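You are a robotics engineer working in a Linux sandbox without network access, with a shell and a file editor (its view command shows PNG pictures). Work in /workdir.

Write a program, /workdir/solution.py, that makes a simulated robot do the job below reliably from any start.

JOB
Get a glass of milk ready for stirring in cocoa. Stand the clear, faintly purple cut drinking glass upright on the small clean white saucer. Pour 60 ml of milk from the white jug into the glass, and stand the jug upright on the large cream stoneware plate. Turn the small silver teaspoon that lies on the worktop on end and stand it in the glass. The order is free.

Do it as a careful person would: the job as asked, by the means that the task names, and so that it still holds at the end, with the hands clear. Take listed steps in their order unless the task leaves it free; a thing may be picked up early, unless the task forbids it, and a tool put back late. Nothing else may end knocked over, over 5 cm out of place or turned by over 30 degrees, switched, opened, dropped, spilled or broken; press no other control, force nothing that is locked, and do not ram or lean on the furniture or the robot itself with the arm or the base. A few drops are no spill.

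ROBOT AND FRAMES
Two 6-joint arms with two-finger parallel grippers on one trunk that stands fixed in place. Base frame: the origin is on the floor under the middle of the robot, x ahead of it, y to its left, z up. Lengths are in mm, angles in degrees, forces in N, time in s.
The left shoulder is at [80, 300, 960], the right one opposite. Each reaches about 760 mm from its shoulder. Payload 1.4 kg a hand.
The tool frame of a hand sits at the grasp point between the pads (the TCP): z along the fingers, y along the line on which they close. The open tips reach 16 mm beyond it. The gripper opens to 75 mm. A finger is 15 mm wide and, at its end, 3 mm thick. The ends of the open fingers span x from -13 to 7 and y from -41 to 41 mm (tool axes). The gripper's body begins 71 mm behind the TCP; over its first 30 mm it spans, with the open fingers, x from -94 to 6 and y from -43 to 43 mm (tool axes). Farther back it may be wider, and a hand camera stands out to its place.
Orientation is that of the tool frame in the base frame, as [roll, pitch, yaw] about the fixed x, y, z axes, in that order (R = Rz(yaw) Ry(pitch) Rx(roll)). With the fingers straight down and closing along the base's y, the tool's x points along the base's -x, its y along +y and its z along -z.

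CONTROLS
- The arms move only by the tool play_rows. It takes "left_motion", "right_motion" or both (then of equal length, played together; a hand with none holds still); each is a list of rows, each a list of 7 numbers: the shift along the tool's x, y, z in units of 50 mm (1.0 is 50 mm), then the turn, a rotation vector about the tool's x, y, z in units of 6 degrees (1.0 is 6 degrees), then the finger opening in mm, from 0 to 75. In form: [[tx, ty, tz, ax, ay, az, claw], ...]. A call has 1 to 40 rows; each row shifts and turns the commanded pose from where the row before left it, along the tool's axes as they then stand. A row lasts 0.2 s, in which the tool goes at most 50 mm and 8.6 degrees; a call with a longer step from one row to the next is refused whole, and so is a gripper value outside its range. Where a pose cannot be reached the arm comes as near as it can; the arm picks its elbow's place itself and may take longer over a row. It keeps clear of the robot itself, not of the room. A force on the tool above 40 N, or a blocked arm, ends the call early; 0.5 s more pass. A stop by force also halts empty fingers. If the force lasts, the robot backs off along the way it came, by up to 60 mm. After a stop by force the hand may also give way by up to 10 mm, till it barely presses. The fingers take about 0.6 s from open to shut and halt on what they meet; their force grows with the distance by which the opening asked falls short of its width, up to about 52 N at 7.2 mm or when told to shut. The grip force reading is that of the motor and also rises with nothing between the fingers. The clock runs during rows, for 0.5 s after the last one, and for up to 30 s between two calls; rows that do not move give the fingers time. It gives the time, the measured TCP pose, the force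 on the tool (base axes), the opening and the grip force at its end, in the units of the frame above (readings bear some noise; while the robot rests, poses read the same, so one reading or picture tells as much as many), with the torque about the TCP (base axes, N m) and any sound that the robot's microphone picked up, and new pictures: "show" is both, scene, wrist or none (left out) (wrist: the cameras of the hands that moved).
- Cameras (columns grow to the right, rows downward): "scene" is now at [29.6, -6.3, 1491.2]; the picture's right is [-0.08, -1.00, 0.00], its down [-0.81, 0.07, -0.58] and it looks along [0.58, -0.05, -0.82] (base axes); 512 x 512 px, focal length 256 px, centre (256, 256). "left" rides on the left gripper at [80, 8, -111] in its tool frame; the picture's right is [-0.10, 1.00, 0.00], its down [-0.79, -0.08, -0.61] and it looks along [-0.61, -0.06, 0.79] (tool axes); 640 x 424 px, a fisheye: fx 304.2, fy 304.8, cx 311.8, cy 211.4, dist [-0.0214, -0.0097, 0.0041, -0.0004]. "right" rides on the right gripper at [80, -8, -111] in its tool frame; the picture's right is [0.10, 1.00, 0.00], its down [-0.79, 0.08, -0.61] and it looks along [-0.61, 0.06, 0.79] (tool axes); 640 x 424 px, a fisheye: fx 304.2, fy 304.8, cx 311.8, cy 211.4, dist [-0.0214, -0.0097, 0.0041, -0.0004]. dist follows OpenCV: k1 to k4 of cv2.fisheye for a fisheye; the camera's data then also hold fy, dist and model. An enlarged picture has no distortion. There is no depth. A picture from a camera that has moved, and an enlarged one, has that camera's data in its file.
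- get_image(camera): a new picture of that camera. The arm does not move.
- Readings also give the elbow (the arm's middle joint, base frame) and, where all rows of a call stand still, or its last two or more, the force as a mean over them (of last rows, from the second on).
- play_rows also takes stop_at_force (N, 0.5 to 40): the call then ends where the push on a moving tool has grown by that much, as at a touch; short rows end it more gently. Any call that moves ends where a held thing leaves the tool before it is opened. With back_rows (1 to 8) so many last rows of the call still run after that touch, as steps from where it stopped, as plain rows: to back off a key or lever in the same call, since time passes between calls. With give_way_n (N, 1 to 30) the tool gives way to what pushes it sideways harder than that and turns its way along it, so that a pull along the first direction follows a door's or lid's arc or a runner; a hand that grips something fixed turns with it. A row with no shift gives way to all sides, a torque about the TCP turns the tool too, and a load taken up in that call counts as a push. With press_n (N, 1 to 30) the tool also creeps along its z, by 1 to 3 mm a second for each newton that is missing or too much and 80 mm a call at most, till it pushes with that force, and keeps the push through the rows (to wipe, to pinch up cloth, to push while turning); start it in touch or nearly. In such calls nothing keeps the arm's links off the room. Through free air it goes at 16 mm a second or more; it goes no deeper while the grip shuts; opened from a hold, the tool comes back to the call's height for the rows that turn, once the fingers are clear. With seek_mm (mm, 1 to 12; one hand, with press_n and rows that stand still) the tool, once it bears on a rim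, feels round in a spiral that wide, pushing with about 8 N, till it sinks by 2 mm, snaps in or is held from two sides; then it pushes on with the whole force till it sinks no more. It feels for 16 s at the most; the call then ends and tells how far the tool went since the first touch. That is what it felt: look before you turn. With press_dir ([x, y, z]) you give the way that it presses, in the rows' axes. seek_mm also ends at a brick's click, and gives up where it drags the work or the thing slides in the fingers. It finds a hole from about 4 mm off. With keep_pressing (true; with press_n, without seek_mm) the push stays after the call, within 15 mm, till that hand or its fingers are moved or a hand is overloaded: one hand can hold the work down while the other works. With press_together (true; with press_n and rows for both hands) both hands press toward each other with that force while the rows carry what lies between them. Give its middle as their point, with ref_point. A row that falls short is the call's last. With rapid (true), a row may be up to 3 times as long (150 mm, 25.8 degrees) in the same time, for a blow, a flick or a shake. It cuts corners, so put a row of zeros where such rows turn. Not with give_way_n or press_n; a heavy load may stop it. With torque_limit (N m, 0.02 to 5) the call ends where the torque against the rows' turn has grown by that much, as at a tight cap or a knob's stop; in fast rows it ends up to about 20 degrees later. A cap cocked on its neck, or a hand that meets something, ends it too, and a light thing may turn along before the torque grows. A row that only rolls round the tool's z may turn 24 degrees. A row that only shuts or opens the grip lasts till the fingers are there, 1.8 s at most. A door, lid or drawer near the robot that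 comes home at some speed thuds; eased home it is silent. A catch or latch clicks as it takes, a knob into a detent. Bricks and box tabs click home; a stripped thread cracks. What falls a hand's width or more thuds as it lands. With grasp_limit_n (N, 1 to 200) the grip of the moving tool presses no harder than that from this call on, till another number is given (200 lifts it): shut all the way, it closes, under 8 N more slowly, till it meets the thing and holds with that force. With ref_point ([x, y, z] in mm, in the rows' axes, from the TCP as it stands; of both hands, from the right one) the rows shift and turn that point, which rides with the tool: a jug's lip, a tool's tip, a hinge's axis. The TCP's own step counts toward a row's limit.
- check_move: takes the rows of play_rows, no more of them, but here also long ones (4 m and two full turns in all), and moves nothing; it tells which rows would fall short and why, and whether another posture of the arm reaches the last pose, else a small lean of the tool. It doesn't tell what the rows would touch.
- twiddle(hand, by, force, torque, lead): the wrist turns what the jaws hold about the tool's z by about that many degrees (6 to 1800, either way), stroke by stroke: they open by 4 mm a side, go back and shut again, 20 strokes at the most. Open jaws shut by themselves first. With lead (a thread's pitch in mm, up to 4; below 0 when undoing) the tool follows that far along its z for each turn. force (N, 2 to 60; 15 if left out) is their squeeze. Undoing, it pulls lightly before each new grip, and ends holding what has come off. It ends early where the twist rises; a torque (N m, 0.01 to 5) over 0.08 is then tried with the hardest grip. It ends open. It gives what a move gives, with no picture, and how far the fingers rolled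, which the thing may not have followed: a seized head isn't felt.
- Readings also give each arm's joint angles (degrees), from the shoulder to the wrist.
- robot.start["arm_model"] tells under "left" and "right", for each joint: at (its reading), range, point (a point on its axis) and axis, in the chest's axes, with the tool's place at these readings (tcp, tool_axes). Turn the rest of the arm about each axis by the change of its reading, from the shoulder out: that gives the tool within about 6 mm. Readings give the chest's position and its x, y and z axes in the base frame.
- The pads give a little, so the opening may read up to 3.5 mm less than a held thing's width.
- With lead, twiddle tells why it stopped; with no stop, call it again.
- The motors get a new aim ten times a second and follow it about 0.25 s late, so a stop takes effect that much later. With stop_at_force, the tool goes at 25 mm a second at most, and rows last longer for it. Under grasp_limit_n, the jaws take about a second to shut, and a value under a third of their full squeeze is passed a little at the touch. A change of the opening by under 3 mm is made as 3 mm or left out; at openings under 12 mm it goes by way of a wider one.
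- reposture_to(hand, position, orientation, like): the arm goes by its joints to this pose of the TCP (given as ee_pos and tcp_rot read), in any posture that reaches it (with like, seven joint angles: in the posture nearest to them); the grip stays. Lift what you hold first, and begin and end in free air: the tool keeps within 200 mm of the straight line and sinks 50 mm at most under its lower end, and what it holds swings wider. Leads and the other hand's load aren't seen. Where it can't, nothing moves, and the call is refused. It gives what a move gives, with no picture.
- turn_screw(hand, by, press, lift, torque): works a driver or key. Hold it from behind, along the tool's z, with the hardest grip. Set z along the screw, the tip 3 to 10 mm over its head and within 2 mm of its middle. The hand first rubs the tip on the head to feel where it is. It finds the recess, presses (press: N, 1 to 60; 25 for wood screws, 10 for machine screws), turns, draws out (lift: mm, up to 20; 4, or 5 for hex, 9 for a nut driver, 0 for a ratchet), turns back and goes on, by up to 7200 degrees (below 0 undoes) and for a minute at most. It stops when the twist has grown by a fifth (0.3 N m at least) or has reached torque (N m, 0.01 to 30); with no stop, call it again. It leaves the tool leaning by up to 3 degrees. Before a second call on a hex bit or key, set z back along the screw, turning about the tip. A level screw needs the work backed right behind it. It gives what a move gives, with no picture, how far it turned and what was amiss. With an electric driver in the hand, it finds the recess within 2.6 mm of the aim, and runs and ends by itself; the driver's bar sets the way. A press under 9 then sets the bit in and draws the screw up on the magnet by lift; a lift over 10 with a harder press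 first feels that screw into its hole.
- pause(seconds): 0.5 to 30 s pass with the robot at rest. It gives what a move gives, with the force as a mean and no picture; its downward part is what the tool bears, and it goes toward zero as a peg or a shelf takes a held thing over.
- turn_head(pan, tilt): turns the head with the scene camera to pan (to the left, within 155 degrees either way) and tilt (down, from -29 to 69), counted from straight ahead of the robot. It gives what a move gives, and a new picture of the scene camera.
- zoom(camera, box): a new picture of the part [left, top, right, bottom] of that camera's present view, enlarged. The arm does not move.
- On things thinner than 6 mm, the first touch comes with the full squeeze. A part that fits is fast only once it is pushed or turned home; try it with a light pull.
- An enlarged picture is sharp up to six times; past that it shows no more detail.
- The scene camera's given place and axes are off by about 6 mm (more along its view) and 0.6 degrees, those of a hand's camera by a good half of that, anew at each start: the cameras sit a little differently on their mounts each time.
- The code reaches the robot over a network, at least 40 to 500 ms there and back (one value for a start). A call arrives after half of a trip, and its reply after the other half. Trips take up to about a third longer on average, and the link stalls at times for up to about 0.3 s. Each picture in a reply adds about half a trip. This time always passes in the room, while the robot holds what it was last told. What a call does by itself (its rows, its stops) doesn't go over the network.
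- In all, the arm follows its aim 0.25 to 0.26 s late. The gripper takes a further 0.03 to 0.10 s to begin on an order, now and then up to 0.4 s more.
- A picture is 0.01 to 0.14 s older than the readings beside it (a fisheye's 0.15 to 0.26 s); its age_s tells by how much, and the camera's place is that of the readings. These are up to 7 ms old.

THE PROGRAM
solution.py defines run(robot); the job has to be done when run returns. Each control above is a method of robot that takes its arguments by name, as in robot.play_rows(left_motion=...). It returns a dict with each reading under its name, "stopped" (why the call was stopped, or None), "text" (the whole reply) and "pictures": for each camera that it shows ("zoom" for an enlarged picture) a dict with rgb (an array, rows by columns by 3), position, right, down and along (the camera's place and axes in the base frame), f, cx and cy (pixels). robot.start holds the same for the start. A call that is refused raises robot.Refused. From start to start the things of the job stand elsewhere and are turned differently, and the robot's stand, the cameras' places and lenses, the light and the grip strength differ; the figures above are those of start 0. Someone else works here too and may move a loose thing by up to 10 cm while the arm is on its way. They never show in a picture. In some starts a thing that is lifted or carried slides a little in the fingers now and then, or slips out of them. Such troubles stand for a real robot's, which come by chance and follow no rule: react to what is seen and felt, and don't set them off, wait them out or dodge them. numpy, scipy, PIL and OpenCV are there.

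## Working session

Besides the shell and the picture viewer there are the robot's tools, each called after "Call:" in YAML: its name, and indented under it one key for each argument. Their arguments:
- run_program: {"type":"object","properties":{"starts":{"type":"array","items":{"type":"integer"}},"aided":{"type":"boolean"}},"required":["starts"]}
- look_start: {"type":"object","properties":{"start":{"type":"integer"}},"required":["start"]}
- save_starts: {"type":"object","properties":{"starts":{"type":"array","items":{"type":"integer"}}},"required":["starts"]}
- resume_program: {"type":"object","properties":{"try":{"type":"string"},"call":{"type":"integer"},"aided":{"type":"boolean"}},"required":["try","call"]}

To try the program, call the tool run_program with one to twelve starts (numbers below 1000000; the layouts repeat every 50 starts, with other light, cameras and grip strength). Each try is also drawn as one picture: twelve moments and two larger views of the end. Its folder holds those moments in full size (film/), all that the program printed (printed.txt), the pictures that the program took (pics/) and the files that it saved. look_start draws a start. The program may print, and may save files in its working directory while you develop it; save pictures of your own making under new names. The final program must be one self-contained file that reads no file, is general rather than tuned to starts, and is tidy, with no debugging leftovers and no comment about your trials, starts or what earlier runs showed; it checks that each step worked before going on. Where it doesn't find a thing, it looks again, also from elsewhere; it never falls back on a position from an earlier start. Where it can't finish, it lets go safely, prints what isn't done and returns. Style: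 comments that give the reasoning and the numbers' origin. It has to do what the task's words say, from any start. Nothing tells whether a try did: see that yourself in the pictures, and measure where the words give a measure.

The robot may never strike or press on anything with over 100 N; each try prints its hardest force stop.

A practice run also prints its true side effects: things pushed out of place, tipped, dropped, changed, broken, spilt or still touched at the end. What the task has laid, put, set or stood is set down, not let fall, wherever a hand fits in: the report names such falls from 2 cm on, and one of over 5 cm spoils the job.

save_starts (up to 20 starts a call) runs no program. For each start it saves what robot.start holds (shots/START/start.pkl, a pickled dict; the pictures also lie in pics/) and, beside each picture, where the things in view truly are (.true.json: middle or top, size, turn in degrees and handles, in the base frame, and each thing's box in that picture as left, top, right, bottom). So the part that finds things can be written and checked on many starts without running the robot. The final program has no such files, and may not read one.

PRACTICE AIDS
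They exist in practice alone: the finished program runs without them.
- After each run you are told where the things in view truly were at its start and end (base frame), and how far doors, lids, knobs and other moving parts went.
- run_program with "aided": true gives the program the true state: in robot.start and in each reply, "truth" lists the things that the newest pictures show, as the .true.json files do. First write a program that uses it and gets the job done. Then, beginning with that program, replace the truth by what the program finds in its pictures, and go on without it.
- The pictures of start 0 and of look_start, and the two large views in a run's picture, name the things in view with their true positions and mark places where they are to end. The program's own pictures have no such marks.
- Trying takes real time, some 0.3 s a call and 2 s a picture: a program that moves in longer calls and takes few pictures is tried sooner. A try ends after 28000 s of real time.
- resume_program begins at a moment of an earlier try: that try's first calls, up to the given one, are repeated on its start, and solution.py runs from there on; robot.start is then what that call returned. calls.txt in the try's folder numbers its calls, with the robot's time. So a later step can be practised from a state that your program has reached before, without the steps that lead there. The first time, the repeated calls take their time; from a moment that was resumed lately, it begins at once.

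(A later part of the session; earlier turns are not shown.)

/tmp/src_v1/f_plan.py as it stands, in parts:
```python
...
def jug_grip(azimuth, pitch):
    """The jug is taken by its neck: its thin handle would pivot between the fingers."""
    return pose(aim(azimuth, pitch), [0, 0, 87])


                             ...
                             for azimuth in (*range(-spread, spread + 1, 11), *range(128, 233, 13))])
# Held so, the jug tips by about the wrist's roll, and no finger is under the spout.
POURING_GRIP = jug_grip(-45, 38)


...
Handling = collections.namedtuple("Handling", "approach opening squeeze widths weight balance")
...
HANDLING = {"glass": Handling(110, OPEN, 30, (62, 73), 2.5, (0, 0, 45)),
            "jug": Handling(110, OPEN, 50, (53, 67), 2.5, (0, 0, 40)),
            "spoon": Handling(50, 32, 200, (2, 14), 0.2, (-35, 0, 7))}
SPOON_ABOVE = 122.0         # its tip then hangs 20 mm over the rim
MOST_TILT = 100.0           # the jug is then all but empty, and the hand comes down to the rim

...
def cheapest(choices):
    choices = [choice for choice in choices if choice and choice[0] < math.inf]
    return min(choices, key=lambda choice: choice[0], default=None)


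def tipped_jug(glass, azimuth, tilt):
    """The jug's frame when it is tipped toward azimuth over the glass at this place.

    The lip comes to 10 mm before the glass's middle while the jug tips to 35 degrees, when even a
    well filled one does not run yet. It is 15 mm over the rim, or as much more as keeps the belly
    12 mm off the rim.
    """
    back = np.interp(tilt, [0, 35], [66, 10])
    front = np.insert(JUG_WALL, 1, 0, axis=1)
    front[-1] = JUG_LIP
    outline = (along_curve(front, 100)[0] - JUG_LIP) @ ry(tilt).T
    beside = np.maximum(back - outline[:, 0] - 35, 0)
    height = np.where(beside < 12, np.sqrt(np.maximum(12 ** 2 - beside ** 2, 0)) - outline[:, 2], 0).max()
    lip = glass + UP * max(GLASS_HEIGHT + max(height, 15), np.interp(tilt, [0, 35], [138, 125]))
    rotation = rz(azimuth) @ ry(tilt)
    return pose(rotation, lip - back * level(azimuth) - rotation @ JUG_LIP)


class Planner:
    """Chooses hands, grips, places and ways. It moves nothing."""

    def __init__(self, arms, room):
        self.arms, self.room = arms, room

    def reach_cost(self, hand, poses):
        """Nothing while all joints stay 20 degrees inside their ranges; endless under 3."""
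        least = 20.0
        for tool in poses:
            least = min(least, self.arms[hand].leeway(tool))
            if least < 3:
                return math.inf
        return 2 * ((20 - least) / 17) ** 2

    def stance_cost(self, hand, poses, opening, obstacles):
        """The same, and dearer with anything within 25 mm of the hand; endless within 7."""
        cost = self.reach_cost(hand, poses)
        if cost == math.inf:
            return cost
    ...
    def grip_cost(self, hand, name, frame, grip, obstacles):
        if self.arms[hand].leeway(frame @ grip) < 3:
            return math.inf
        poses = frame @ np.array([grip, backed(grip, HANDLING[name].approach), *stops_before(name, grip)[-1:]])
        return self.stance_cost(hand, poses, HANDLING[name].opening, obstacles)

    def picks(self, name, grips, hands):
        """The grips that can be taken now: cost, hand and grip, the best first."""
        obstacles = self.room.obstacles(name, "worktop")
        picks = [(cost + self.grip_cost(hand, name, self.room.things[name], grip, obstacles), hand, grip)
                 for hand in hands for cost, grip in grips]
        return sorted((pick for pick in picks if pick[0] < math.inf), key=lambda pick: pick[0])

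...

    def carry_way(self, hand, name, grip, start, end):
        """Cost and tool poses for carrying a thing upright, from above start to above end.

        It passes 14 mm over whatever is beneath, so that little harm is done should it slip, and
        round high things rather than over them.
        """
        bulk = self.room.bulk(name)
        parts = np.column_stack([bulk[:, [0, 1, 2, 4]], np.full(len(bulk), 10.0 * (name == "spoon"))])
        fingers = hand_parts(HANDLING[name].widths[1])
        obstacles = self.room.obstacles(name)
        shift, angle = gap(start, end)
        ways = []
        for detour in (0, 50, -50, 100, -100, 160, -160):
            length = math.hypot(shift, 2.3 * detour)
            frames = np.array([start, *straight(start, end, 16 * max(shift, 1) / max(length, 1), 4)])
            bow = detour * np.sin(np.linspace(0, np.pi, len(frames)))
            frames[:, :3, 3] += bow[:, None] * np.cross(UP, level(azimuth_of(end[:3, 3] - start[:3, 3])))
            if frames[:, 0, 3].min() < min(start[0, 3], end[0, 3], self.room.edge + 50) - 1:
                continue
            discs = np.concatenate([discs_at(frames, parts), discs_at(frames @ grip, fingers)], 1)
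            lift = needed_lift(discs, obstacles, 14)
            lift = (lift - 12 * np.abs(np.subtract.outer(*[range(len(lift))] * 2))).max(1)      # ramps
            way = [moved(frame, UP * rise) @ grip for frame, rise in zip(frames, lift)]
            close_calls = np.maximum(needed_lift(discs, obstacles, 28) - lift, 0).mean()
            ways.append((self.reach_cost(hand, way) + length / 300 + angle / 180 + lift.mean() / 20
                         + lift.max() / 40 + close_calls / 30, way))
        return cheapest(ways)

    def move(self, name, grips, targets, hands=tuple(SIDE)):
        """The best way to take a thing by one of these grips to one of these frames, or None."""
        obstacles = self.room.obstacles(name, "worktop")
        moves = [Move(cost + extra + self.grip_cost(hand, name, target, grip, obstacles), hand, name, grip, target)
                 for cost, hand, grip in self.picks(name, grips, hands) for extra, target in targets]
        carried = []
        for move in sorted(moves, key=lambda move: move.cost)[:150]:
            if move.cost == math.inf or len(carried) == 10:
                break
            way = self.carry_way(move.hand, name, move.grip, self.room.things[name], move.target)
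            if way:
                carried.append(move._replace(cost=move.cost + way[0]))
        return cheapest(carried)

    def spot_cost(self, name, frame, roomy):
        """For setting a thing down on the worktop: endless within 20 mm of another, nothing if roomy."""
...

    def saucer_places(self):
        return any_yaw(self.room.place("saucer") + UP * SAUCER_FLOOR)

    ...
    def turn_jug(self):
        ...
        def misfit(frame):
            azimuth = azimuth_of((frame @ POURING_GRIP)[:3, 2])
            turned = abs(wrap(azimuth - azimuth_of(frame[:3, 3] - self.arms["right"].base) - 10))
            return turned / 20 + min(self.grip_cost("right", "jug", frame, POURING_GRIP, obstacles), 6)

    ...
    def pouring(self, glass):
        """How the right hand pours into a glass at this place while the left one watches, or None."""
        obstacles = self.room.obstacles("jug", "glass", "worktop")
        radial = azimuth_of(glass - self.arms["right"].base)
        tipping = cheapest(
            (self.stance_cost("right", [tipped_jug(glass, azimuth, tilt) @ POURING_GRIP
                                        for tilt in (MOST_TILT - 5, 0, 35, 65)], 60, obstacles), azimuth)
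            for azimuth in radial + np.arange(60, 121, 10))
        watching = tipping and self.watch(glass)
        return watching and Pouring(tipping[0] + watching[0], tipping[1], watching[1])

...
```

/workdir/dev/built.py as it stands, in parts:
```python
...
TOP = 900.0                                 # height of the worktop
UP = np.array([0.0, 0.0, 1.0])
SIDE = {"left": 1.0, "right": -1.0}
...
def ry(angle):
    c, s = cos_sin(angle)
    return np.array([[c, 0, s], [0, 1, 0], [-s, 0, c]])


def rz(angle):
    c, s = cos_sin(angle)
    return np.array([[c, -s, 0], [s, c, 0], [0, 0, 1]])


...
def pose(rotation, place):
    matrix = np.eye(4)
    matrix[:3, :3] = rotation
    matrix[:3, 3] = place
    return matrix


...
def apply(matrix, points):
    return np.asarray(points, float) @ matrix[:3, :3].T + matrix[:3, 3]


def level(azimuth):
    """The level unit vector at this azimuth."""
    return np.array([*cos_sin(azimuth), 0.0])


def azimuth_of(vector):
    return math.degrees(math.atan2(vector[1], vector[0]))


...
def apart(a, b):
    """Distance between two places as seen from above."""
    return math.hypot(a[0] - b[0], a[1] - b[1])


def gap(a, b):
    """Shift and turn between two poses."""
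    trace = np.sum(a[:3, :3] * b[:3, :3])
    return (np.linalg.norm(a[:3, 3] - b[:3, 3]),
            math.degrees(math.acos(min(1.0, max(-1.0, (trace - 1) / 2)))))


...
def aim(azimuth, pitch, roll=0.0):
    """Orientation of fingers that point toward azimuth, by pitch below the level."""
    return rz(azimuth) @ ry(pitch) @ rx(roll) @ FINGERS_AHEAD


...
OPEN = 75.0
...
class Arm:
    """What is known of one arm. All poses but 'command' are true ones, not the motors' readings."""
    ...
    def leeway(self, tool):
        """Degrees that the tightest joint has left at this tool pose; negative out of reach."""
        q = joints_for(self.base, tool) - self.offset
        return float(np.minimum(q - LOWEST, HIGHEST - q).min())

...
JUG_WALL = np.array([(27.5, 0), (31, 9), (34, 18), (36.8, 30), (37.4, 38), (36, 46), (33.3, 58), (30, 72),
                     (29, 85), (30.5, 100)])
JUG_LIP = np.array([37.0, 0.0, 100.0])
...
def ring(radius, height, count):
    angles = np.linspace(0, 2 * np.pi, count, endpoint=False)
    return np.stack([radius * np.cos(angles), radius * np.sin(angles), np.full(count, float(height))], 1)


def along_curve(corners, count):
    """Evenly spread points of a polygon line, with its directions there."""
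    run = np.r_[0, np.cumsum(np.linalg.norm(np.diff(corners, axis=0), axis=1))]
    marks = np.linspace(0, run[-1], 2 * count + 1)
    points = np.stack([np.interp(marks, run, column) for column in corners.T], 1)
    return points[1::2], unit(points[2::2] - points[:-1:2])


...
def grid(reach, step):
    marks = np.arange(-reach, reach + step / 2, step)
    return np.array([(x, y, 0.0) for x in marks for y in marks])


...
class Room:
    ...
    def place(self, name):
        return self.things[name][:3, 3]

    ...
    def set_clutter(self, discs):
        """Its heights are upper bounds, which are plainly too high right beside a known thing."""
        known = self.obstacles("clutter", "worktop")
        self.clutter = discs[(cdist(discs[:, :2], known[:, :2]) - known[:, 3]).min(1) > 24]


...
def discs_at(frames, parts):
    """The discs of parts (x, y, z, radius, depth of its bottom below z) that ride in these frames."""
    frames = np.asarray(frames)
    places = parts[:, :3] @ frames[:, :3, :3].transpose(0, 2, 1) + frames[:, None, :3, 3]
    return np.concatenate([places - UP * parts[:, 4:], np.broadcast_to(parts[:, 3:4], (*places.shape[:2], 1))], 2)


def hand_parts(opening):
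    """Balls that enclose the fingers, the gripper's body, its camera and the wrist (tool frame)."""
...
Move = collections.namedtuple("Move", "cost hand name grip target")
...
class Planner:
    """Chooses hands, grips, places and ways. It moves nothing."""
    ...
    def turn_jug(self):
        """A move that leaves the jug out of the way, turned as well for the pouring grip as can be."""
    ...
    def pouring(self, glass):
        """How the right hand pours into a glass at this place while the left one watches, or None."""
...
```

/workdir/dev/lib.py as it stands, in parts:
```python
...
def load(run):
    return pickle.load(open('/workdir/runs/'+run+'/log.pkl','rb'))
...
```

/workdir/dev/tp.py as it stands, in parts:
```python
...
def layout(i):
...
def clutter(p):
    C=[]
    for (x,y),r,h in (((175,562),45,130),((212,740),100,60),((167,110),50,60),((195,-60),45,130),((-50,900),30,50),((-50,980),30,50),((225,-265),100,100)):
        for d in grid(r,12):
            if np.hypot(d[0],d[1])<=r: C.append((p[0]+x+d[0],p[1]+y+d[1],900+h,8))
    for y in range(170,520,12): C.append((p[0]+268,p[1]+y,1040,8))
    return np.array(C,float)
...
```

View /workdir/start0/pics/000_scene.png

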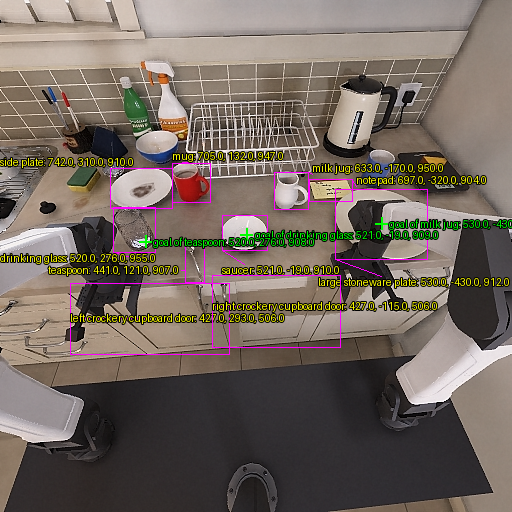

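```bash
cd /workdir; cp -r src /tmp/src_v2; python - <<'E'
import re
def sub(f,a,b,n=1):
    s=open(f).read(); assert s.count(a)>=1,(f,a); assert n==0 or s.count(a)==n,(f,a,s.count(a)); open(f,'w').write(s.replace(a,b))
P='src/f_plan.py'
sub(P,'''# Held so, the jug tips by about the wrist's roll, and no finger is under the spout.
POURING_GRIP = jug_grip(-45, 38)
''','''# For pouring, one finger goes through the handle and the other under the spout: the jug then tips
# by about the wrist's roll and cannot swing between the pads. Askew, the finger's root clears the handle.
SKEW = 12.0
POURING_GRIP = pose(aim(-93 - SKEW, 33), [0, 0, 62])
''')
sub(P,'''"jug": Handling(110, OPEN, 50, (53, 67), 2.5, (0, 0, 40)),''','''"jug": Handling(110, OPEN, 200, (53, 73), 3.0, (0, 0, 40)),''')
sub(P,'''MOST_TILT = 100.0           # the jug is then all but empty, and the hand comes down to the rim''','''MOST_TILT = 95.0            # the jug is then all but empty''')
s=open(P).read()
a=s.index('def tipped_jug'); b=s.index('class Planner')
s=s[:a]+'''def tipped_jug(glass, azimuth, tilt):
    """The jug's frame when it is tipped toward azimuth over the glass at this place.

    The lip comes to 12 mm before the glass's middle while the jug tips to 35 degrees, when even a
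    well filled one does not run yet. Its height keeps the belly and the lower finger 9 mm off the rim.
    """
    lip = (glass - np.interp(tilt, [0, 35], [66, 12]) * level(azimuth)
           + np.interp(tilt, [0, 20, 40, 65], [140, 158, 158, 148]) * UP)
    rotation = rz(azimuth) @ ry(tilt) @ rz(SKEW)
    return pose(rotation, lip - rotation @ JUG_LIP)


'''+s[b:]
open(P,'w').write(s)
sub(P,'''        self.arms, self.room = arms, room

    def reach_cost(self, hand, poses):
        """Nothing while all joints stay 20 degrees inside their ranges; endless under 3."""
        least = 20.0
        for tool in poses:
            least = min(least, self.arms[hand].leeway(tool))
            if least < 3:
                return math.inf
        return 2 * ((20 - least) / 17) ** 2
''','''        self.arms, self.room = arms, room
        self.failed = []                    # tool poses of grips that came to nothing

    def reach_cost(self, hand, poses, needed=3):
        """Nothing while all joints stay 20 degrees inside their ranges; endless under the needed leeway.

        Under 10 degrees there is little room left to correct the hand's place and to bear a load.
        """
        least = 20.0
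        for tool in poses:
            least = min(least, self.arms[hand].leeway(tool))
            if least < needed:
                return math.inf
        return np.interp(least, [-5, 3, 6, 10, 20], [24, 6, 3, 0.8, 0])
''')
sub(P,'''        obstacles = self.room.obstacles(name, "worktop")
        picks = [(cost + self.grip_cost(hand, name, self.room.things[name], grip, obstacles), hand, grip)
                 for hand in hands for cost, grip in grips]
''','''        frame, obstacles = self.room.things[name], self.room.obstacles(name, "worktop")
        picks = [(cost + self.grip_cost(hand, name, frame, grip, obstacles)
                  + 1.5 * sum(max(gap(frame @ grip, tool)) < 20 for tool in self.failed), hand, grip)
                 for hand in hands for cost, grip in grips]
''')
sub(P,'''    def carry_way(self, hand, name, grip, start, end):
        """Cost and tool poses for carrying a thing upright, from above start to above end.

        It passes 14 mm over whatever is beneath, so that little harm is done should it slip, and
        round high things rather than over them.
        """
        bulk = self.room.bulk(name)
        parts = np.column_stack([bulk[:, [0, 1, 2, 4]], np.full(len(bulk), 10.0 * (name == "spoon"))])
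''','''    def carry_way(self, move, needed=3, slid=0.0):
        """Cost and tool poses for carrying a thing upright to just above its target, or None.

        It passes 14 mm over whatever is beneath, so that little harm is done should it slip, and
        round high things rather than over them. It may have slid so many mm down the fingers.
        """
        _, hand, name, grip, end = move
        start, bulk = self.room.things[name], self.room.bulk(name)
        parts = np.column_stack([bulk[:, [0, 1, 2, 4]], np.full(len(bulk), slid + 10.0 * (name == "spoon"))])
''')
sub(P,"ways.append((self.reach_cost(hand, way) + length","ways.append((self.reach_cost(hand, way, needed) + length")
sub(P,"way = self.carry_way(move.hand, name, move.grip, self.room.things[name], move.target)","way = self.carry_way(move)")
sub(P,'''    def saucer_places(self):''','''    def resting_place(self, move):
        """A move of the held thing to the nearest free spot; the given one, back, is worth 15 cm more."""
        here, obstacles = self.room.things[move.name], self.room.obstacles(move.name, "worktop")
        moves = [move._replace(cost=apart(here[:3, 3], move.target[:3, 3]) / 100 - 1.5)]
        for shift in grid(120, 20):
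            target = pose(rz(azimuth_of(here[:3, 0])), [*(here[:2, 3] + shift[:2]), TOP])
            moves.append(move._replace(target=target, cost=np.linalg.norm(shift) / 100
                                       + self.spot_cost(move.name, target, 40)
                                       + self.grip_cost(move.hand, move.name, target, move.grip, obstacles) / 4))
        return cheapest(moves)

    def saucer_places(self):''')
sub(P,'''self.arms["right"].base) - 10))''','''self.arms["right"].base)))''')
sub(P,'''                                        for tilt in (MOST_TILT - 5, 0, 35, 65)], 60, obstacles), azimuth)
            for azimuth in radial + np.arange(60, 121, 10))''','''                                        for tilt in (85, 0, 35, 65)], 68, obstacles), azimuth)
            for azimuth in radial + np.arange(80, 141, 10))''')
E
cd dev; cat par.sh; (python tp.py 0 20 > /tmp/tp0 2>&1 &  python tp.py 20 40 > /tmp/tp1 2>&1; wait); cat /tmp/tp0 /tmp/tp1
```

```text
#!/bin/bash
s=$1; shift
OMP_NUM_THREADS=1 python $s 0 "$@" > /tmp/o0 2>&1 &  OMP_NUM_THREADS=1 python $s 1 "$@" > /tmp/o1 2>&1; wait; cat /tmp/o0 /tmp/o1
0 jR[5.6 -12/38>43/38 @530,-430] sL[7.2 6/70>43/70 @483,192] sL[6.7 43/70>65/70 @437,198] sL[5.9 12/78>5/78 @437,248] sL[5.6 5/78>12/78 @437,198] sL[5.9 12/78>5/78 @437,248] sL[5.6 5/78>12/78 @437,198] sL[5.9 12/78>5/78 @437,248] sL[5.6 5/78>12/78 @437,198] sL[5.9 12/78>5/78 @437,248] sL[5.6 5/78>12/78 @437,198] sL[5.9 12/78>5/78 @437,248] LOOP
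1 jR[5.6 -17/38>44/38 @430,-330] sL[5.0 12/78>20/78 @337,201] sL[4.4 20/78>19/78 @367,201] sL[4.3 19/78>20/78 @337,201] sL[4.4 20/78>19/78 @367,201] sL[4.3 19/78>20/78 @337,201] sL[4.4 20/78>19/78 @367,201] sL[4.3 19/78>20/78 @337,201] sL[4.4 20/78>19/78 @367,201] sL[4.3 19/78>20/78 @337,201] sL[4.4 20/78>19/78 @367,201] sL[4.3 19/78>20/78 @337,201] LOOP
2 FAIL
3 jR[5.9 24/38>-41/38 @530,-330] sL[6.2 62/78>-9/78 @437,348] sL[4.5 -9/78>-17/78 @437,398] sL[5.0 -17/78>-9/78 @437,348] sL[4.5 -9/78>-17/78 @437,398] sL[5.0 -17/78>-9/78 @437,348] sL[4.5 -9/78>-17/78 @437,398] sL[5.0 -17/78>-9/78 @437,348] sL[4.5 -9/78>-17/78 @437,398] sL[5.0 -17/78>-9/78 @437,348] sL[4.5 -9/78>-17/78 @437,398] sL[5.0 -17/78>-9/78 @437,348] LOOP
4 jR[5.5 -6/38>43/38 @530,-230] sL[4.4 31/78>-2/78 @437,298] sL[3.8 -92/90>-99/90 @437,348] sL[4.1 -99/90>-92/90 @437,298] sL[3.8 -92/90>-99/90 @437,348] sL[4.1 -99/90>-92/90 @437,298] sL[3.8 -92/90>-99/90 @437,348] sL[4.1 -99/90>-92/90 @437,298] sL[3.8 -92/90>-99/90 @437,348] sL[4.1 -99/90>-92/90 @437,298] sL[3.8 -92/90>-99/90 @437,348] sL[4.1 -99/90>-92/90 @437,298] LOOP
5 jR[5.4 -43/38>-47/38 @480,-380] sL[4.4 -65/90>-99/90 @387,348] sL[4.2 81/75>72/75 @387,398] sL[4.7 72/75>81/75 @387,348] sL[4.2 81/75>72/75 @387,398] sL[4.7 72/75>81/75 @387,348] sL[4.2 81/75>72/75 @387,398] sL[4.7 72/75>81/75 @387,348] sL[4.2 81/75>72/75 @387,398] sL[4.7 72/75>81/75 @387,348] sL[4.2 81/75>72/75 @387,398] sL[4.7 72/75>81/75 @387,348] LOOP
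6 jR[8.8 46/38>-52/38 @530,-280] sL[6.2 9/75>67/75 @483,292] sL[5.7 67/75>74/75 @483,242] sL[5.2 -15/78>-2/78 @437,298] sL[5.2 -2/78>5/78 @437,248] sL[4.9 5/78>-2/78 @437,298] sL[5.2 -2/78>5/78 @437,248] sL[4.9 5/78>-2/78 @437,298] sL[5.2 -2/78>5/78 @437,248] sL[4.9 5/78>-2/78 @437,298] sL[5.2 -2/78>5/78 @437,248] sL[4.9 5/78>-2/78 @437,298] LOOP
7 jR[6.1 28/38>42/38 @605,-328] sL[5.9 -8/78>-9/78 @537,348] sL[6.4 -9/78>-16/78 @537,398] sL[6.8 -16/78>-9/78 @537,348] sL[6.4 -9/78>-16/78 @537,398] sL[6.8 -16/78>-9/78 @537,348] sL[6.4 -9/78>-16/78 @537,398] sL[6.8 -16/78>-9/78 @537,348] sL[6.4 -9/78>-16/78 @537,398] sL[6.8 -16/78>-9/78 @537,348] sL[6.4 -9/78>-16/78 @537,398] sL[6.8 -16/78>-9/78 @537,348] LOOP
8 jR[7.0 47/38>-43/38 @630,-330] sL[9.6 -1/57>-49/57 @537,151] sL[8.3 -30/70>-36/70 @537,201] sL[8.0 -36/70>-30/70 @537,151] sL[8.3 -30/70>-36/70 @537,201] sL[8.0 -36/70>-30/70 @537,151] sL[8.3 -30/70>-36/70 @537,201] sL[8.0 -36/70>-30/70 @537,151] sL[8.3 -30/70>-36/70 @537,201] sL[8.0 -36/70>-30/70 @537,151] sL[8.3 -30/70>-36/70 @537,201] sL[8.0 -36/70>-30/70 @537,151] LOOP
9 jR[8.4 40/38>-46/38 @530,-330] sL[5.5 44/78>5/78 @437,248] sL[5.4 5/78>12/78 @437,198] sL[5.2 12/78>5/78 @437,248] sL[5.4 5/78>12/78 @437,198] sL[5.2 12/78>5/78 @437,248] sL[5.4 5/78>12/78 @437,198] sL[5.2 12/78>5/78 @437,248] sL[5.4 5/78>12/78 @437,198] sL[5.2 12/78>5/78 @437,248] sL[5.4 5/78>12/78 @437,198] sL[5.2 12/78>5/78 @437,248] LOOP
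10 jR[6.6 -52/38>47/38 @580,-380] sL[9.9 -60/57>59/57 @533,192] sL[6.9 41/70>40/70 @563,192] sL[6.7 40/70>41/70 @533,192] sL[6.9 41/70>40/70 @563,192] sL[6.7 40/70>41/70 @533,192] sL[6.9 41/70>40/70 @563,192] sL[6.7 40/70>41/70 @533,192] sL[6.9 41/70>40/70 @563,192] sL[6.7 40/70>41/70 @533,192] sL[6.9 41/70>40/70 @563,192] sL[6.7 40/70>41/70 @533,192] LOOP
11 jR[8.3 -27/29>51/29 @530,-430] sL[4.9 -30/75>-65/75 @437,151] sL[4.6 25/78>17/78 @437,201] sL[4.5 17/78>25/78 @437,151] sL[4.6 25/78>17/78 @437,201] sL[4.5 17/78>25/78 @437,151] sL[4.6 25/78>17/78 @437,201] sL[4.5 17/78>25/78 @437,151] sL[4.6 25/78>17/78 @437,201] sL[4.5 17/78>25/78 @437,151] sL[4.6 25/78>17/78 @437,201] sL[4.5 17/78>25/78 @437,151] LOOP
12 jR[5.8 -36/38>55/38 @530,-330] sL[4.2 -66/90>-99/90 @437,348] sL[4.1 -99/90>-92/90 @437,298] sL[3.6 -92/90>-99/90 @437,348] sL[4.1 -99/90>-92/90 @437,298] sL[3.6 -92/90>-99/90 @437,348] sL[4.1 -99/90>-92/90 @437,298] sL[3.6 -92/90>-99/90 @437,348] sL[4.1 -99/90>-92/90 @437,298] sL[3.6 -92/90>-99/90 @437,348] sL[4.1 -99/90>-92/90 @437,298] sL[3.6 -92/90>-99/90 @437,348] LOOP
13 jR[5.4 -45/38>-29/38 @530,-330] sL[4.6 7/78>-9/78 @437,348] sL[4.3 -9/78>-17/78 @437,398] sL[4.6 -17/78>-9/78 @437,348] sL[4.3 -9/78>-17/78 @437,398] sL[4.6 -17/78>-9/78 @437,348] sL[4.3 -9/78>-17/78 @437,398] sL[4.6 -17/78>-9/78 @437,348] sL[4.3 -9/78>-17/78 @437,398] sL[4.6 -17/78>-9/78 @437,348] sL[4.3 -9/78>-17/78 @437,398] sL[4.6 -17/78>-9/78 @437,348] LOOP
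14 jR[7.1 -46/38>48/38 @480,-380] sL[6.4 49/78>0/78 @387,298] sL[5.1 0/78>-9/78 @387,348] sL[5.3 -9/78>-18/78 @387,398] sL[5.5 -18/78>-9/78 @387,348] sL[5.3 -9/78>-18/78 @387,398] sL[5.5 -18/78>-9/78 @387,348] sL[5.3 -9/78>-18/78 @387,398] sL[5.5 -18/78>-9/78 @387,348] sL[5.3 -9/78>-18/78 @387,398] sL[5.5 -18/78>-9/78 @387,348] sL[5.3 -9/78>-18/78 @387,398] LOOP
15 jR[5.8 -14/38>-41/38 @480,-330] sL[4.6 -8/78>18/78 @387,201] sL[4.6 18/78>9/78 @387,251] sL[4.3 9/78>18/78 @387,201] sL[4.6 18/78>9/78 @387,251] sL[4.3 9/78>18/78 @387,201] sL[4.6 18/78>9/78 @387,251] sL[4.3 9/78>18/78 @387,201] sL[4.6 18/78>9/78 @387,251] sL[4.3 9/78>18/78 @387,201] sL[4.6 18/78>9/78 @387,251] sL[4.3 9/78>18/78 @387,201] LOOP
16 jR[6.7 -43/38>52/38 @480,-230] sL[3.4 43/90>108/90 @387,201] sL[3.1 108/90>99/90 @387,251] sL[2.8 99/90>108/90 @387,201] sL[3.1 108/90>99/90 @387,251] sL[2.8 99/90>108/90 @387,201] sL[3.1 108/90>99/90 @387,251] sL[2.8 99/90>108/90 @387,201] sL[3.1 108/90>99/90 @387,251] sL[2.8 99/90>108/90 @387,201] sL[3.1 108/90>99/90 @387,251] sL[2.8 99/90>108/90 @387,201] LOOP
17 jR[6.0 37/38>-41/38 @530,-330] sL[13.3 29/57>-73/57 @437,298] sL[5.1 -2/78>-9/78 @437,348] sL[5.2 -9/78>-17/78 @437,398] sL[5.4 -17/78>-9/78 @437,348] sL[5.2 -9/78>-17/78 @437,398] sL[5.4 -17/78>-9/78 @437,348] sL[5.2 -9/78>-17/78 @437,398] sL[5.4 -17/78>-9/78 @437,348] sL[5.2 -9/78>-17/78 @437,398] sL[5.4 -17/78>-9/78 @437,348] sL[5.2 -9/78>-17/78 @437,398] LOOP
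18 jR[5.7 -11/38>-42/38 @530,-230] sL[5.4 12/78>-5/78 @437,351] sL[5.5 -5/78>-4/78 @467,351] sL[5.2 -4/78>-5/78 @437,351] sL[5.5 -5/78>-4/78 @467,351] sL[5.2 -4/78>-5/78 @437,351] sL[5.5 -5/78>-4/78 @467,351] sL[5.2 -4/78>-5/78 @437,351] sL[5.5 -5/78>-4/78 @467,351] sL[5.2 -4/78>-5/78 @437,351] sL[5.5 -5/78>-4/78 @467,351] sL[5.2 -4/78>-5/78 @437,351] LOOP
19 jR[15.0 -43/38>36/38 @630,-330] jR[5.0 -40/38>43/38 @630,-330] sL[7.4 22/78>2/78 @537,248] sL[6.2 2/78>-3/78 @537,298] sL[6.4 -3/78>2/78 @537,248] sL[6.2 2/78>-3/78 @537,298] sL[6.4 -3/78>2/78 @537,248] sL[6.2 2/78>-3/78 @537,298] sL[6.4 -3/78>2/78 @537,248] sL[6.2 2/78>-3/78 @537,298] sL[6.4 -3/78>2/78 @537,248] sL[6.2 2/78>-3/78 @537,298] LOOP
20 jR[5.8 -46/38>43/38 @530,-430] sL[8.2 41/57>-59/57 @437,198] sL[7.0 12/78>5/78 @437,248] sL[7.1 5/78>-9/78 @437,348] sL[6.0 -9/78>-17/78 @437,398] sL[5.7 -17/78>-9/78 @437,348] sL[6.0 -9/78>-17/78 @437,398] sL[5.7 -17/78>-9/78 @437,348] sL[6.0 -9/78>-17/78 @437,398] sL[5.7 -17/78>-9/78 @437,348] sL[6.0 -9/78>-17/78 @437,398] sL[5.7 -17/78>-9/78 @437,348] LOOP
21 jR[5.7 -6/38>-41/38 @530,-330] sL[4.0 32/90>99/90 @437,251] sL[3.0 99/90>107/90 @437,201] sL[3.3 107/90>99/90 @437,251] sL[3.0 99/90>107/90 @437,201] sL[3.3 107/90>99/90 @437,251] sL[3.0 99/90>107/90 @437,201] sL[3.3 107/90>99/90 @437,251] sL[3.0 99/90>107/90 @437,201] sL[3.3 107/90>99/90 @437,251] sL[3.0 99/90>107/90 @437,201] sL[3.3 107/90>99/90 @437,251] LOOP
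22 jR[14.6 -47/38>48/38 @530,-230] jR[4.9 -28/38>43/38 @530,-230] sL[5.5 22/78>17/78 @437,201] sL[5.7 17/78>25/78 @437,151] sL[5.7 25/78>17/78 @437,201] sL[5.7 17/78>25/78 @437,151] sL[5.7 25/78>17/78 @437,201] sL[5.7 17/78>25/78 @437,151] sL[5.7 25/78>17/78 @437,201] sL[5.7 17/78>25/78 @437,151] sL[5.7 25/78>17/78 @437,201] sL[5.7 17/78>25/78 @437,151] LOOP
23 jR[5.5 23/38>43/38 @530,-330] sL[6.5 -44/78>-9/78 @437,348] sL[5.5 -9/78>-2/78 @437,298] sL[5.1 -2/78>-9/78 @437,348] sL[5.5 -9/78>-2/78 @437,298] sL[5.1 -2/78>-9/78 @437,348] sL[5.5 -9/78>-2/78 @437,298] sL[5.1 -2/78>-9/78 @437,348] sL[5.5 -9/78>-2/78 @437,298] sL[5.1 -2/78>-9/78 @437,348] sL[5.5 -9/78>-2/78 @437,298] sL[5.1 -2/78>-9/78 @437,348] LOOP
24 jR[7.5 -31/29>45/29 @580,-480] sL[19.8 9/61>-3/61 @487,101] sL[26.5 30/66>3/66 @487,301] sL[23.8 37/61>-2/61 @574,307] sL[21.3 -2/61>-57/61 @490,300] sL[18.9 -20/57>-40/57 @522,316] sL[17.5 -40/57>-40/57 @552,316] sL[17.1 -40/57>-40/57 @522,316] sL[17.5 -40/57>-40/57 @552,316] sL[17.1 -40/57>-40/57 @522,316] sL[17.5 -40/57>-40/57 @552,316] sL[17.1 -40/57>-40/57 @522,316] LOOP
25 jR[6.8 -46/38>47/38 @480,-280] sL[6.3 -36/66>10/66 @387,251] sL[5.3 9/78>9/78 @417,251] sL[5.0 9/78>9/78 @387,251] sL[5.3 9/78>9/78 @417,251] sL[5.0 9/78>9/78 @387,251] sL[5.3 9/78>9/78 @417,251] sL[5.0 9/78>9/78 @387,251] sL[5.3 9/78>9/78 @417,251] sL[5.0 9/78>9/78 @387,251] sL[5.3 9/78>9/78 @417,251] sL[5.0 9/78>9/78 @387,251] LOOP
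26 jR[5.7 -3/38>-42/38 @530,-230] sL[4.4 13/78>17/78 @437,201] sL[3.7 107/90>99/90 @437,251] sL[3.4 99/90>107/90 @437,201] sL[3.7 107/90>99/90 @437,251] sL[3.4 99/90>107/90 @437,201] sL[3.7 107/90>99/90 @437,251] sL[3.4 99/90>107/90 @437,201] sL[3.7 107/90>99/90 @437,251] sL[3.4 99/90>107/90 @437,201] sL[3.7 107/90>99/90 @437,251] sL[3.4 99/90>107/90 @437,201] LOOP
27 jR[5.6 -27/38>-42/38 @530,-330] sL[8.1 8/48>-67/48 @437,151] sL[4.9 25/78>17/78 @437,201] sL[4.8 17/78>25/78 @437,151] sL[4.9 25/78>17/78 @437,201] sL[4.8 17/78>25/78 @437,151] sL[4.9 25/78>17/78 @437,201] sL[4.8 17/78>25/78 @437,151] sL[4.9 25/78>17/78 @437,201] sL[4.8 17/78>25/78 @437,151] sL[4.9 25/78>17/78 @437,201] sL[4.8 17/78>25/78 @437,151] LOOP
28 jR[9.0 -44/38>52/38 @430,-330] sL[5.2 -70/90>-93/90 @383,192] sR[6.2 3/59>21/59 @337,198] sR[5.9 21/59>3/59 @383,192] sR[6.2 3/59>21/59 @337,198] sR[5.9 21/59>3/59 @383,192] sR[6.2 3/59>21/59 @337,198] sR[5.9 21/59>3/59 @383,192] sR[6.2 3/59>21/59 @337,198] sR[5.9 21/59>3/59 @383,192] sR[6.2 3/59>21/59 @337,198] sR[5.9 21/59>3/59 @383,192] LOOP
29 jR[10.9 55/29>-52/29 @530,-280] sL[4.6 0/78>-17/78 @437,398] sL[5.2 -17/78>-9/78 @437,348] sL[4.5 -9/78>-17/78 @437,398] sL[5.2 -17/78>-9/78 @437,348] sL[4.5 -9/78>-17/78 @437,398] sL[5.2 -17/78>-9/78 @437,348] sL[4.5 -9/78>-17/78 @437,398] sL[5.2 -17/78>-9/78 @437,348] sL[4.5 -9/78>-17/78 @437,398] sL[5.2 -17/78>-9/78 @437,348] sL[4.5 -9/78>-17/78 @437,398] LOOP
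30 jR[7.9 -43/38>51/38 @530,-330] sL[4.6 31/78>9/78 @437,251] sL[4.4 9/78>17/78 @437,201] sL[4.6 17/78>9/78 @437,251] sL[4.4 9/78>17/78 @437,201] sL[4.6 17/78>9/78 @437,251] sL[4.4 9/78>17/78 @437,201] sL[4.6 17/78>9/78 @437,251] sL[4.4 9/78>17/78 @437,201] sL[4.6 17/78>9/78 @437,251] sL[4.4 9/78>17/78 @437,201] sL[4.6 17/78>9/78 @437,251] LOOP
31 jR[5.3 -20/38>-35/38 @530,-280] sL[6.8 -33/70>-62/70 @437,348] sL[4.6 -9/78>-17/78 @437,398] sL[4.9 -17/78>-25/78 @437,448] sL[4.9 -25/78>-17/78 @437,398] sL[4.9 -17/78>-25/78 @437,448] sL[4.9 -25/78>-17/78 @437,398] sL[4.9 -17/78>-25/78 @437,448] sL[4.9 -25/78>-17/78 @437,398] sL[4.9 -17/78>-25/78 @437,448] sL[4.9 -25/78>-17/78 @437,398] sL[4.9 -17/78>-25/78 @437,448] LOOP
32 jR[7.9 31/38>-45/38 @630,-330] sL[7.9 -5/70>62/70 @537,251] sL[5.6 9/78>16/78 @537,201] sL[5.4 16/78>9/78 @537,251] sL[5.6 9/78>16/78 @537,201] sL[5.4 16/78>9/78 @537,251] sL[5.6 9/78>16/78 @537,201] sL[5.4 16/78>9/78 @537,251] sL[5.6 9/78>16/78 @537,201] sL[5.4 16/78>9/78 @537,251] sL[5.6 9/78>16/78 @537,201] sL[5.4 16/78>9/78 @537,251] LOOP
33 jR[8.0 -56/29>52/29 @530,-330] sL[5.1 2/78>9/78 @437,251] sL[4.4 9/78>17/78 @437,201] sL[4.9 17/78>9/78 @437,251] sL[4.4 9/78>17/78 @437,201] sL[4.9 17/78>9/78 @437,251] sL[4.4 9/78>17/78 @437,201] sL[4.9 17/78>9/78 @437,251] sL[4.4 9/78>17/78 @437,201] sL[4.9 17/78>9/78 @437,251] sL[4.4 9/78>17/78 @437,201] sL[4.9 17/78>9/78 @437,251] LOOP
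34 jR[7.6 -48/38>45/38 @580,-380] sL[5.7 -9/78>16/78 @487,201] sL[5.6 16/78>9/78 @487,251] sL[5.3 9/78>3/78 @487,301] sL[5.1 3/78>9/78 @487,251] sL[5.3 9/78>3/78 @487,301] sL[5.1 3/78>9/78 @487,251] sL[5.3 9/78>3/78 @487,301] sL[5.1 3/78>9/78 @487,251] sL[5.3 9/78>3/78 @487,301] sL[5.1 3/78>9/78 @487,251] sL[5.3 9/78>3/78 @487,301] LOOP
35 jR[5.5 6/38>55/38 @530,-330] sL[5.5 -19/75>-78/75 @437,198] sL[4.7 12/78>5/78 @437,248] sL[4.4 -84/90>-99/90 @437,348] sL[4.2 80/75>73/75 @437,398] sL[4.7 73/75>80/75 @437,348] sL[4.2 80/75>73/75 @437,398] sL[4.7 73/75>80/75 @437,348] sL[4.2 80/75>73/75 @437,398] sL[4.7 73/75>80/75 @437,348] sL[4.2 80/75>73/75 @437,398] sL[4.7 73/75>80/75 @437,348] LOOP
36 jR[5.6 -47/38>50/38 @480,-380] sL[4.6 -17/78>-6/78 @433,192] sL[4.6 -6/78>7/78 @387,248] sL[4.2 97/90>89/90 @387,298] sL[4.1 -90/90>-99/90 @387,348] sL[4.1 80/90>71/90 @387,398] sL[4.6 71/90>80/90 @387,348] sL[4.1 80/90>71/90 @387,398] sL[4.6 71/90>80/90 @387,348] sL[4.1 80/90>71/90 @387,398] sL[4.6 71/90>80/90 @387,348] sL[4.1 80/90>71/90 @387,398] LOOP
37 jR[7.3 -44/29>53/29 @530,-230] sL[4.8 40/78>2/78 @437,301] sL[4.9 92/90>99/90 @437,251] sL[4.6 99/90>92/90 @437,301] sL[4.9 92/90>99/90 @437,251] sL[4.6 99/90>92/90 @437,301] sL[4.9 92/90>99/90 @437,251] sL[4.6 99/90>92/90 @437,301] sL[4.9 92/90>99/90 @437,251] sL[4.6 99/90>92/90 @437,301] sL[4.9 92/90>99/90 @437,251] sL[4.6 99/90>92/90 @437,301] LOOP
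38 jR[5.4 -18/38>-35/38 @480,-280] sL[7.0 -2/66>-19/66 @387,398] sL[3.3 -108/90>-107/90 @417,398] sL[3.1 -107/90>-108/90 @387,398] sL[3.3 -108/90>-107/90 @417,398] sL[3.1 -107/90>-108/90 @387,398] sL[3.3 -108/90>-107/90 @417,398] sL[3.1 -107/90>-108/90 @387,398] sL[3.3 -108/90>-107/90 @417,398] sL[3.1 -107/90>-108/90 @387,398] sL[3.3 -108/90>-107/90 @417,398] sL[3.1 -107/90>-108/90 @387,398] LOOP
39 jR[7.3 42/38>-44/38 @530,-330] sL[5.1 -10/78>10/78 @450,101] sL[5.3 10/78>17/78 @437,201] sL[5.0 17/78>9/78 @437,251] sL[4.6 9/78>17/78 @437,201] sL[5.0 17/78>9/78 @437,251] sL[4.6 9/78>17/78 @437,201] sL[5.0 17/78>9/78 @437,251] sL[4.6 9/78>17/78 @437,201] sL[5.0 17/78>9/78 @437,251] sL[4.6 9/78>17/78 @437,201] sL[5.0 17/78>9/78 @437,251] LOOP
```

```bash
cd /workdir/dev; cat > t30.py <<'E'
from tp import *
s,T=layout(0);R=Room();R.things=T;R.edge=T['plate'][0,3]-146;R.set_clutter(clutter(T['plate'][:3,3]))
P=Planner({h:Arm(h,s) for h in SIDE},R)
m=P.turn_jug(); R.things['jug']=m.target
for g in ([445,-176,900],[500,-150,900],[470,-100,900]):
    g=np.array(g,float); R.things['glass']=pose(np.eye(3),g); p=P.pouring(g); print(g,p and p[:2])
    rad=azimuth_of(g-P.arms['right'].base)
    for a in range(80,141,20):
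        t=tipped_jug(g,rad+a,0)
        print(' ',a,[round(P.arms['right'].leeway(tipped_jug(g,rad+a,k)@POURING_GRIP)) for k in (0,35,65,85)],P.grip_cost('right','jug',t,POURING_GRIP,R.obstacles('jug','worktop')),P.grip_cost('right','jug',t,POURING_GRIP,R.obstacles('jug','glass','worktop')),(P.carry_way(Move(0,'right','jug',POURING_GRIP,t)) or [0])[0])
E
python t30.py
```

```text
[ 445. -176.  900.] (np.float64(0.0), np.float64(97.85260364302823))
  80 [51, 53, 34, 28] inf 0.0 3.0131695763394326
  100 [61, 53, 42, 34] inf 0.0 3.087921516185193
  120 [50, 55, 40, 32] inf 0.0 3.2298341102372485
  140 [38, 52, 43, 33] inf 0.4853736752659734 3.516272341242898
[ 500. -150.  900.] (np.float64(0.0), np.float64(98.82471001824007))
  80 [64, 54, 37, 31] inf 0.0 3.034096190612793
  100 [68, 66, 55, 34] inf 0.0 3.161736215922283
  120 [52, 68, 51, 34] inf 0.0 3.345662502856428
  140 [34, 54, 45, 34] inf 1.1785064559720693 3.7627184823057904
[ 470. -100.  900.] (np.float64(0.0), np.float64(106.00334584451144))
  80 [62, 54, 36, 31] inf 0.0 3.1690802228250026
  100 [68, 64, 53, 34] inf 0.0 3.3009484011946233
  120 [51, 66, 51, 34] inf 0.0 3.4831843952727657
  140 [38, 54, 45, 34] inf 0.717520921983296 3.7780995561237214
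```

```bash
cd /workdir/dev; sed -n 1,40p t25.py | cut -c1-220; cat > t31.py <<'E'
exec(open('t25.py').read().split('for az,p,z')[0])
def need(P,m):
    r=np.maximum(np.hypot(P[:,0],P[:,1])-33.5,0); k=r<m
    return (110+np.sqrt(m*m-r[k]**2)-P[k,2]).max(initial=-99)
G=POURING_GRIP; H=np.concatenate(hand(68))
J=np.concatenate([ring(r,h,40) for r,h in along_curve(JUG_WALL,30)[0]])
for b0 in (66,80,90):
    def F(t,h=110):
        R=ry(t)@rz(12); return pose(R,UP*h-np.interp(t,[0,35],[b0,12])*level(0)-R@JUG_LIP)
    d=discs_at([F(0,140)@G],hand_parts(73))[0]; k=d[:,2]<124
    print(b0,'clear %.1f'%(np.hypot(d[k,0],d[k,1])-d[k,3]-38).min(),[int(110+max(need(apply(F(t)@G,H),9),need(apply(F(t),J),9))) for t in (0,5,10,15,20,25,30,35,45,55,65,75,85,95)])
E
python t31.py
```

```text
from lib import *
from scipy.spatial import ConvexHull
rng=np.random.default_rng(0)
def fill(c,n=4000):
    h=ConvexHull(c); s=c[h.simplices[rng.integers(len(h.simplices),size=n)]]; w=rng.dirichlet([.5,.5,.5],n); return (s*w[...,None]).sum(1)
def hand(op):
    P=[fill(np.array(list(itertools.product((-94,6),(-43,43),(-71,-101))),float))]
    for side in(1,-1):
        c=[(x,y,16) for x in(-7,5) for y in(0,3)]+[(x,y,z) for x in(-20,7) for y,z in((26,-45),(28,-66),(0,-66))]
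        P.append(fill((np.array(c)+[0,op/2,0])*[1,side,1]))
    P.append(fill(np.array(list(itertools.product((30,100),(-22,22),(-100,-135))),float)))
    return P
def dist_glass(P):
    r=np.maximum(np.hypot(P[:,0],P[:,1])-33.5,0); z=np.maximum(P[:,2]-110,0); return np.hypot(r,z).min()
hp=along_curve(JUG_HANDLE,60)[0]
arm=Arm('right',pickle.load(open('../shots/0/start.pkl','rb')))
for az,p,z in [(-45,38,87),(-90,35,60),(-90,30,60),(-75,35,56),(-105,35,66),(-105,30,66),(-100,33,62),(-120,33,68),(-20,38,58),(-15,35,56),(0,35,56),(-60,38,90)]:
    G=pose(aim(az,p),[0,0,z]); H=np.concatenate(hand(66)); Ho=np.concatenate(hand(75)[:3])
    hc=min(cdist(apply(backed(G,b),Ho),hp).min()-4.7 for b in (0,5,10,20,30)); hs=cdist(apply(G,H),hp).min()-4.7
    w=2*np.interp(z-7/np.cos(np.radians(p)),JUG_WALL[:,1],JUG_WALL[:,0])
    D=[min(dist_glass(apply(moved(tipped_jug(np.zeros(3),0,t),UP*up)@G,H)) for t in range(0,86,5)) for up in (0,10,20)]
    best=[]
    for g in ([450,-170,900],[500,-150,900],[540,-100,900],[480,0,900],[480,-250,900]):
        g=np.array(g,float); rad=azimuth_of(g-arm.base)
        best.append('%d@%d'%max((min(arm.leeway(moved(tipped_jug(g,rad+a,t),UP*10)@G) for t in (0,35,60,88)),a) for a in range(0,181,10)))
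    print(az,p,z,'handle clr %.1f shut %.1f width %.1f'%(hc,hs,w),'glass clr',np.round(D),best)
66 clear 3.1 [11, 131, 147, 153, 156, 158, 159, 158, 153, 151, 150, 147, 146, 148]
80 clear 16.8 [11, 11, 123, 142, 152, 156, 158, 158, 153, 151, 150, 147, 146, 148]
90 clear 26.2 [11, 11, 11, 131, 148, 155, 158, 158, 153, 151, 150, 147, 146, 148]
```

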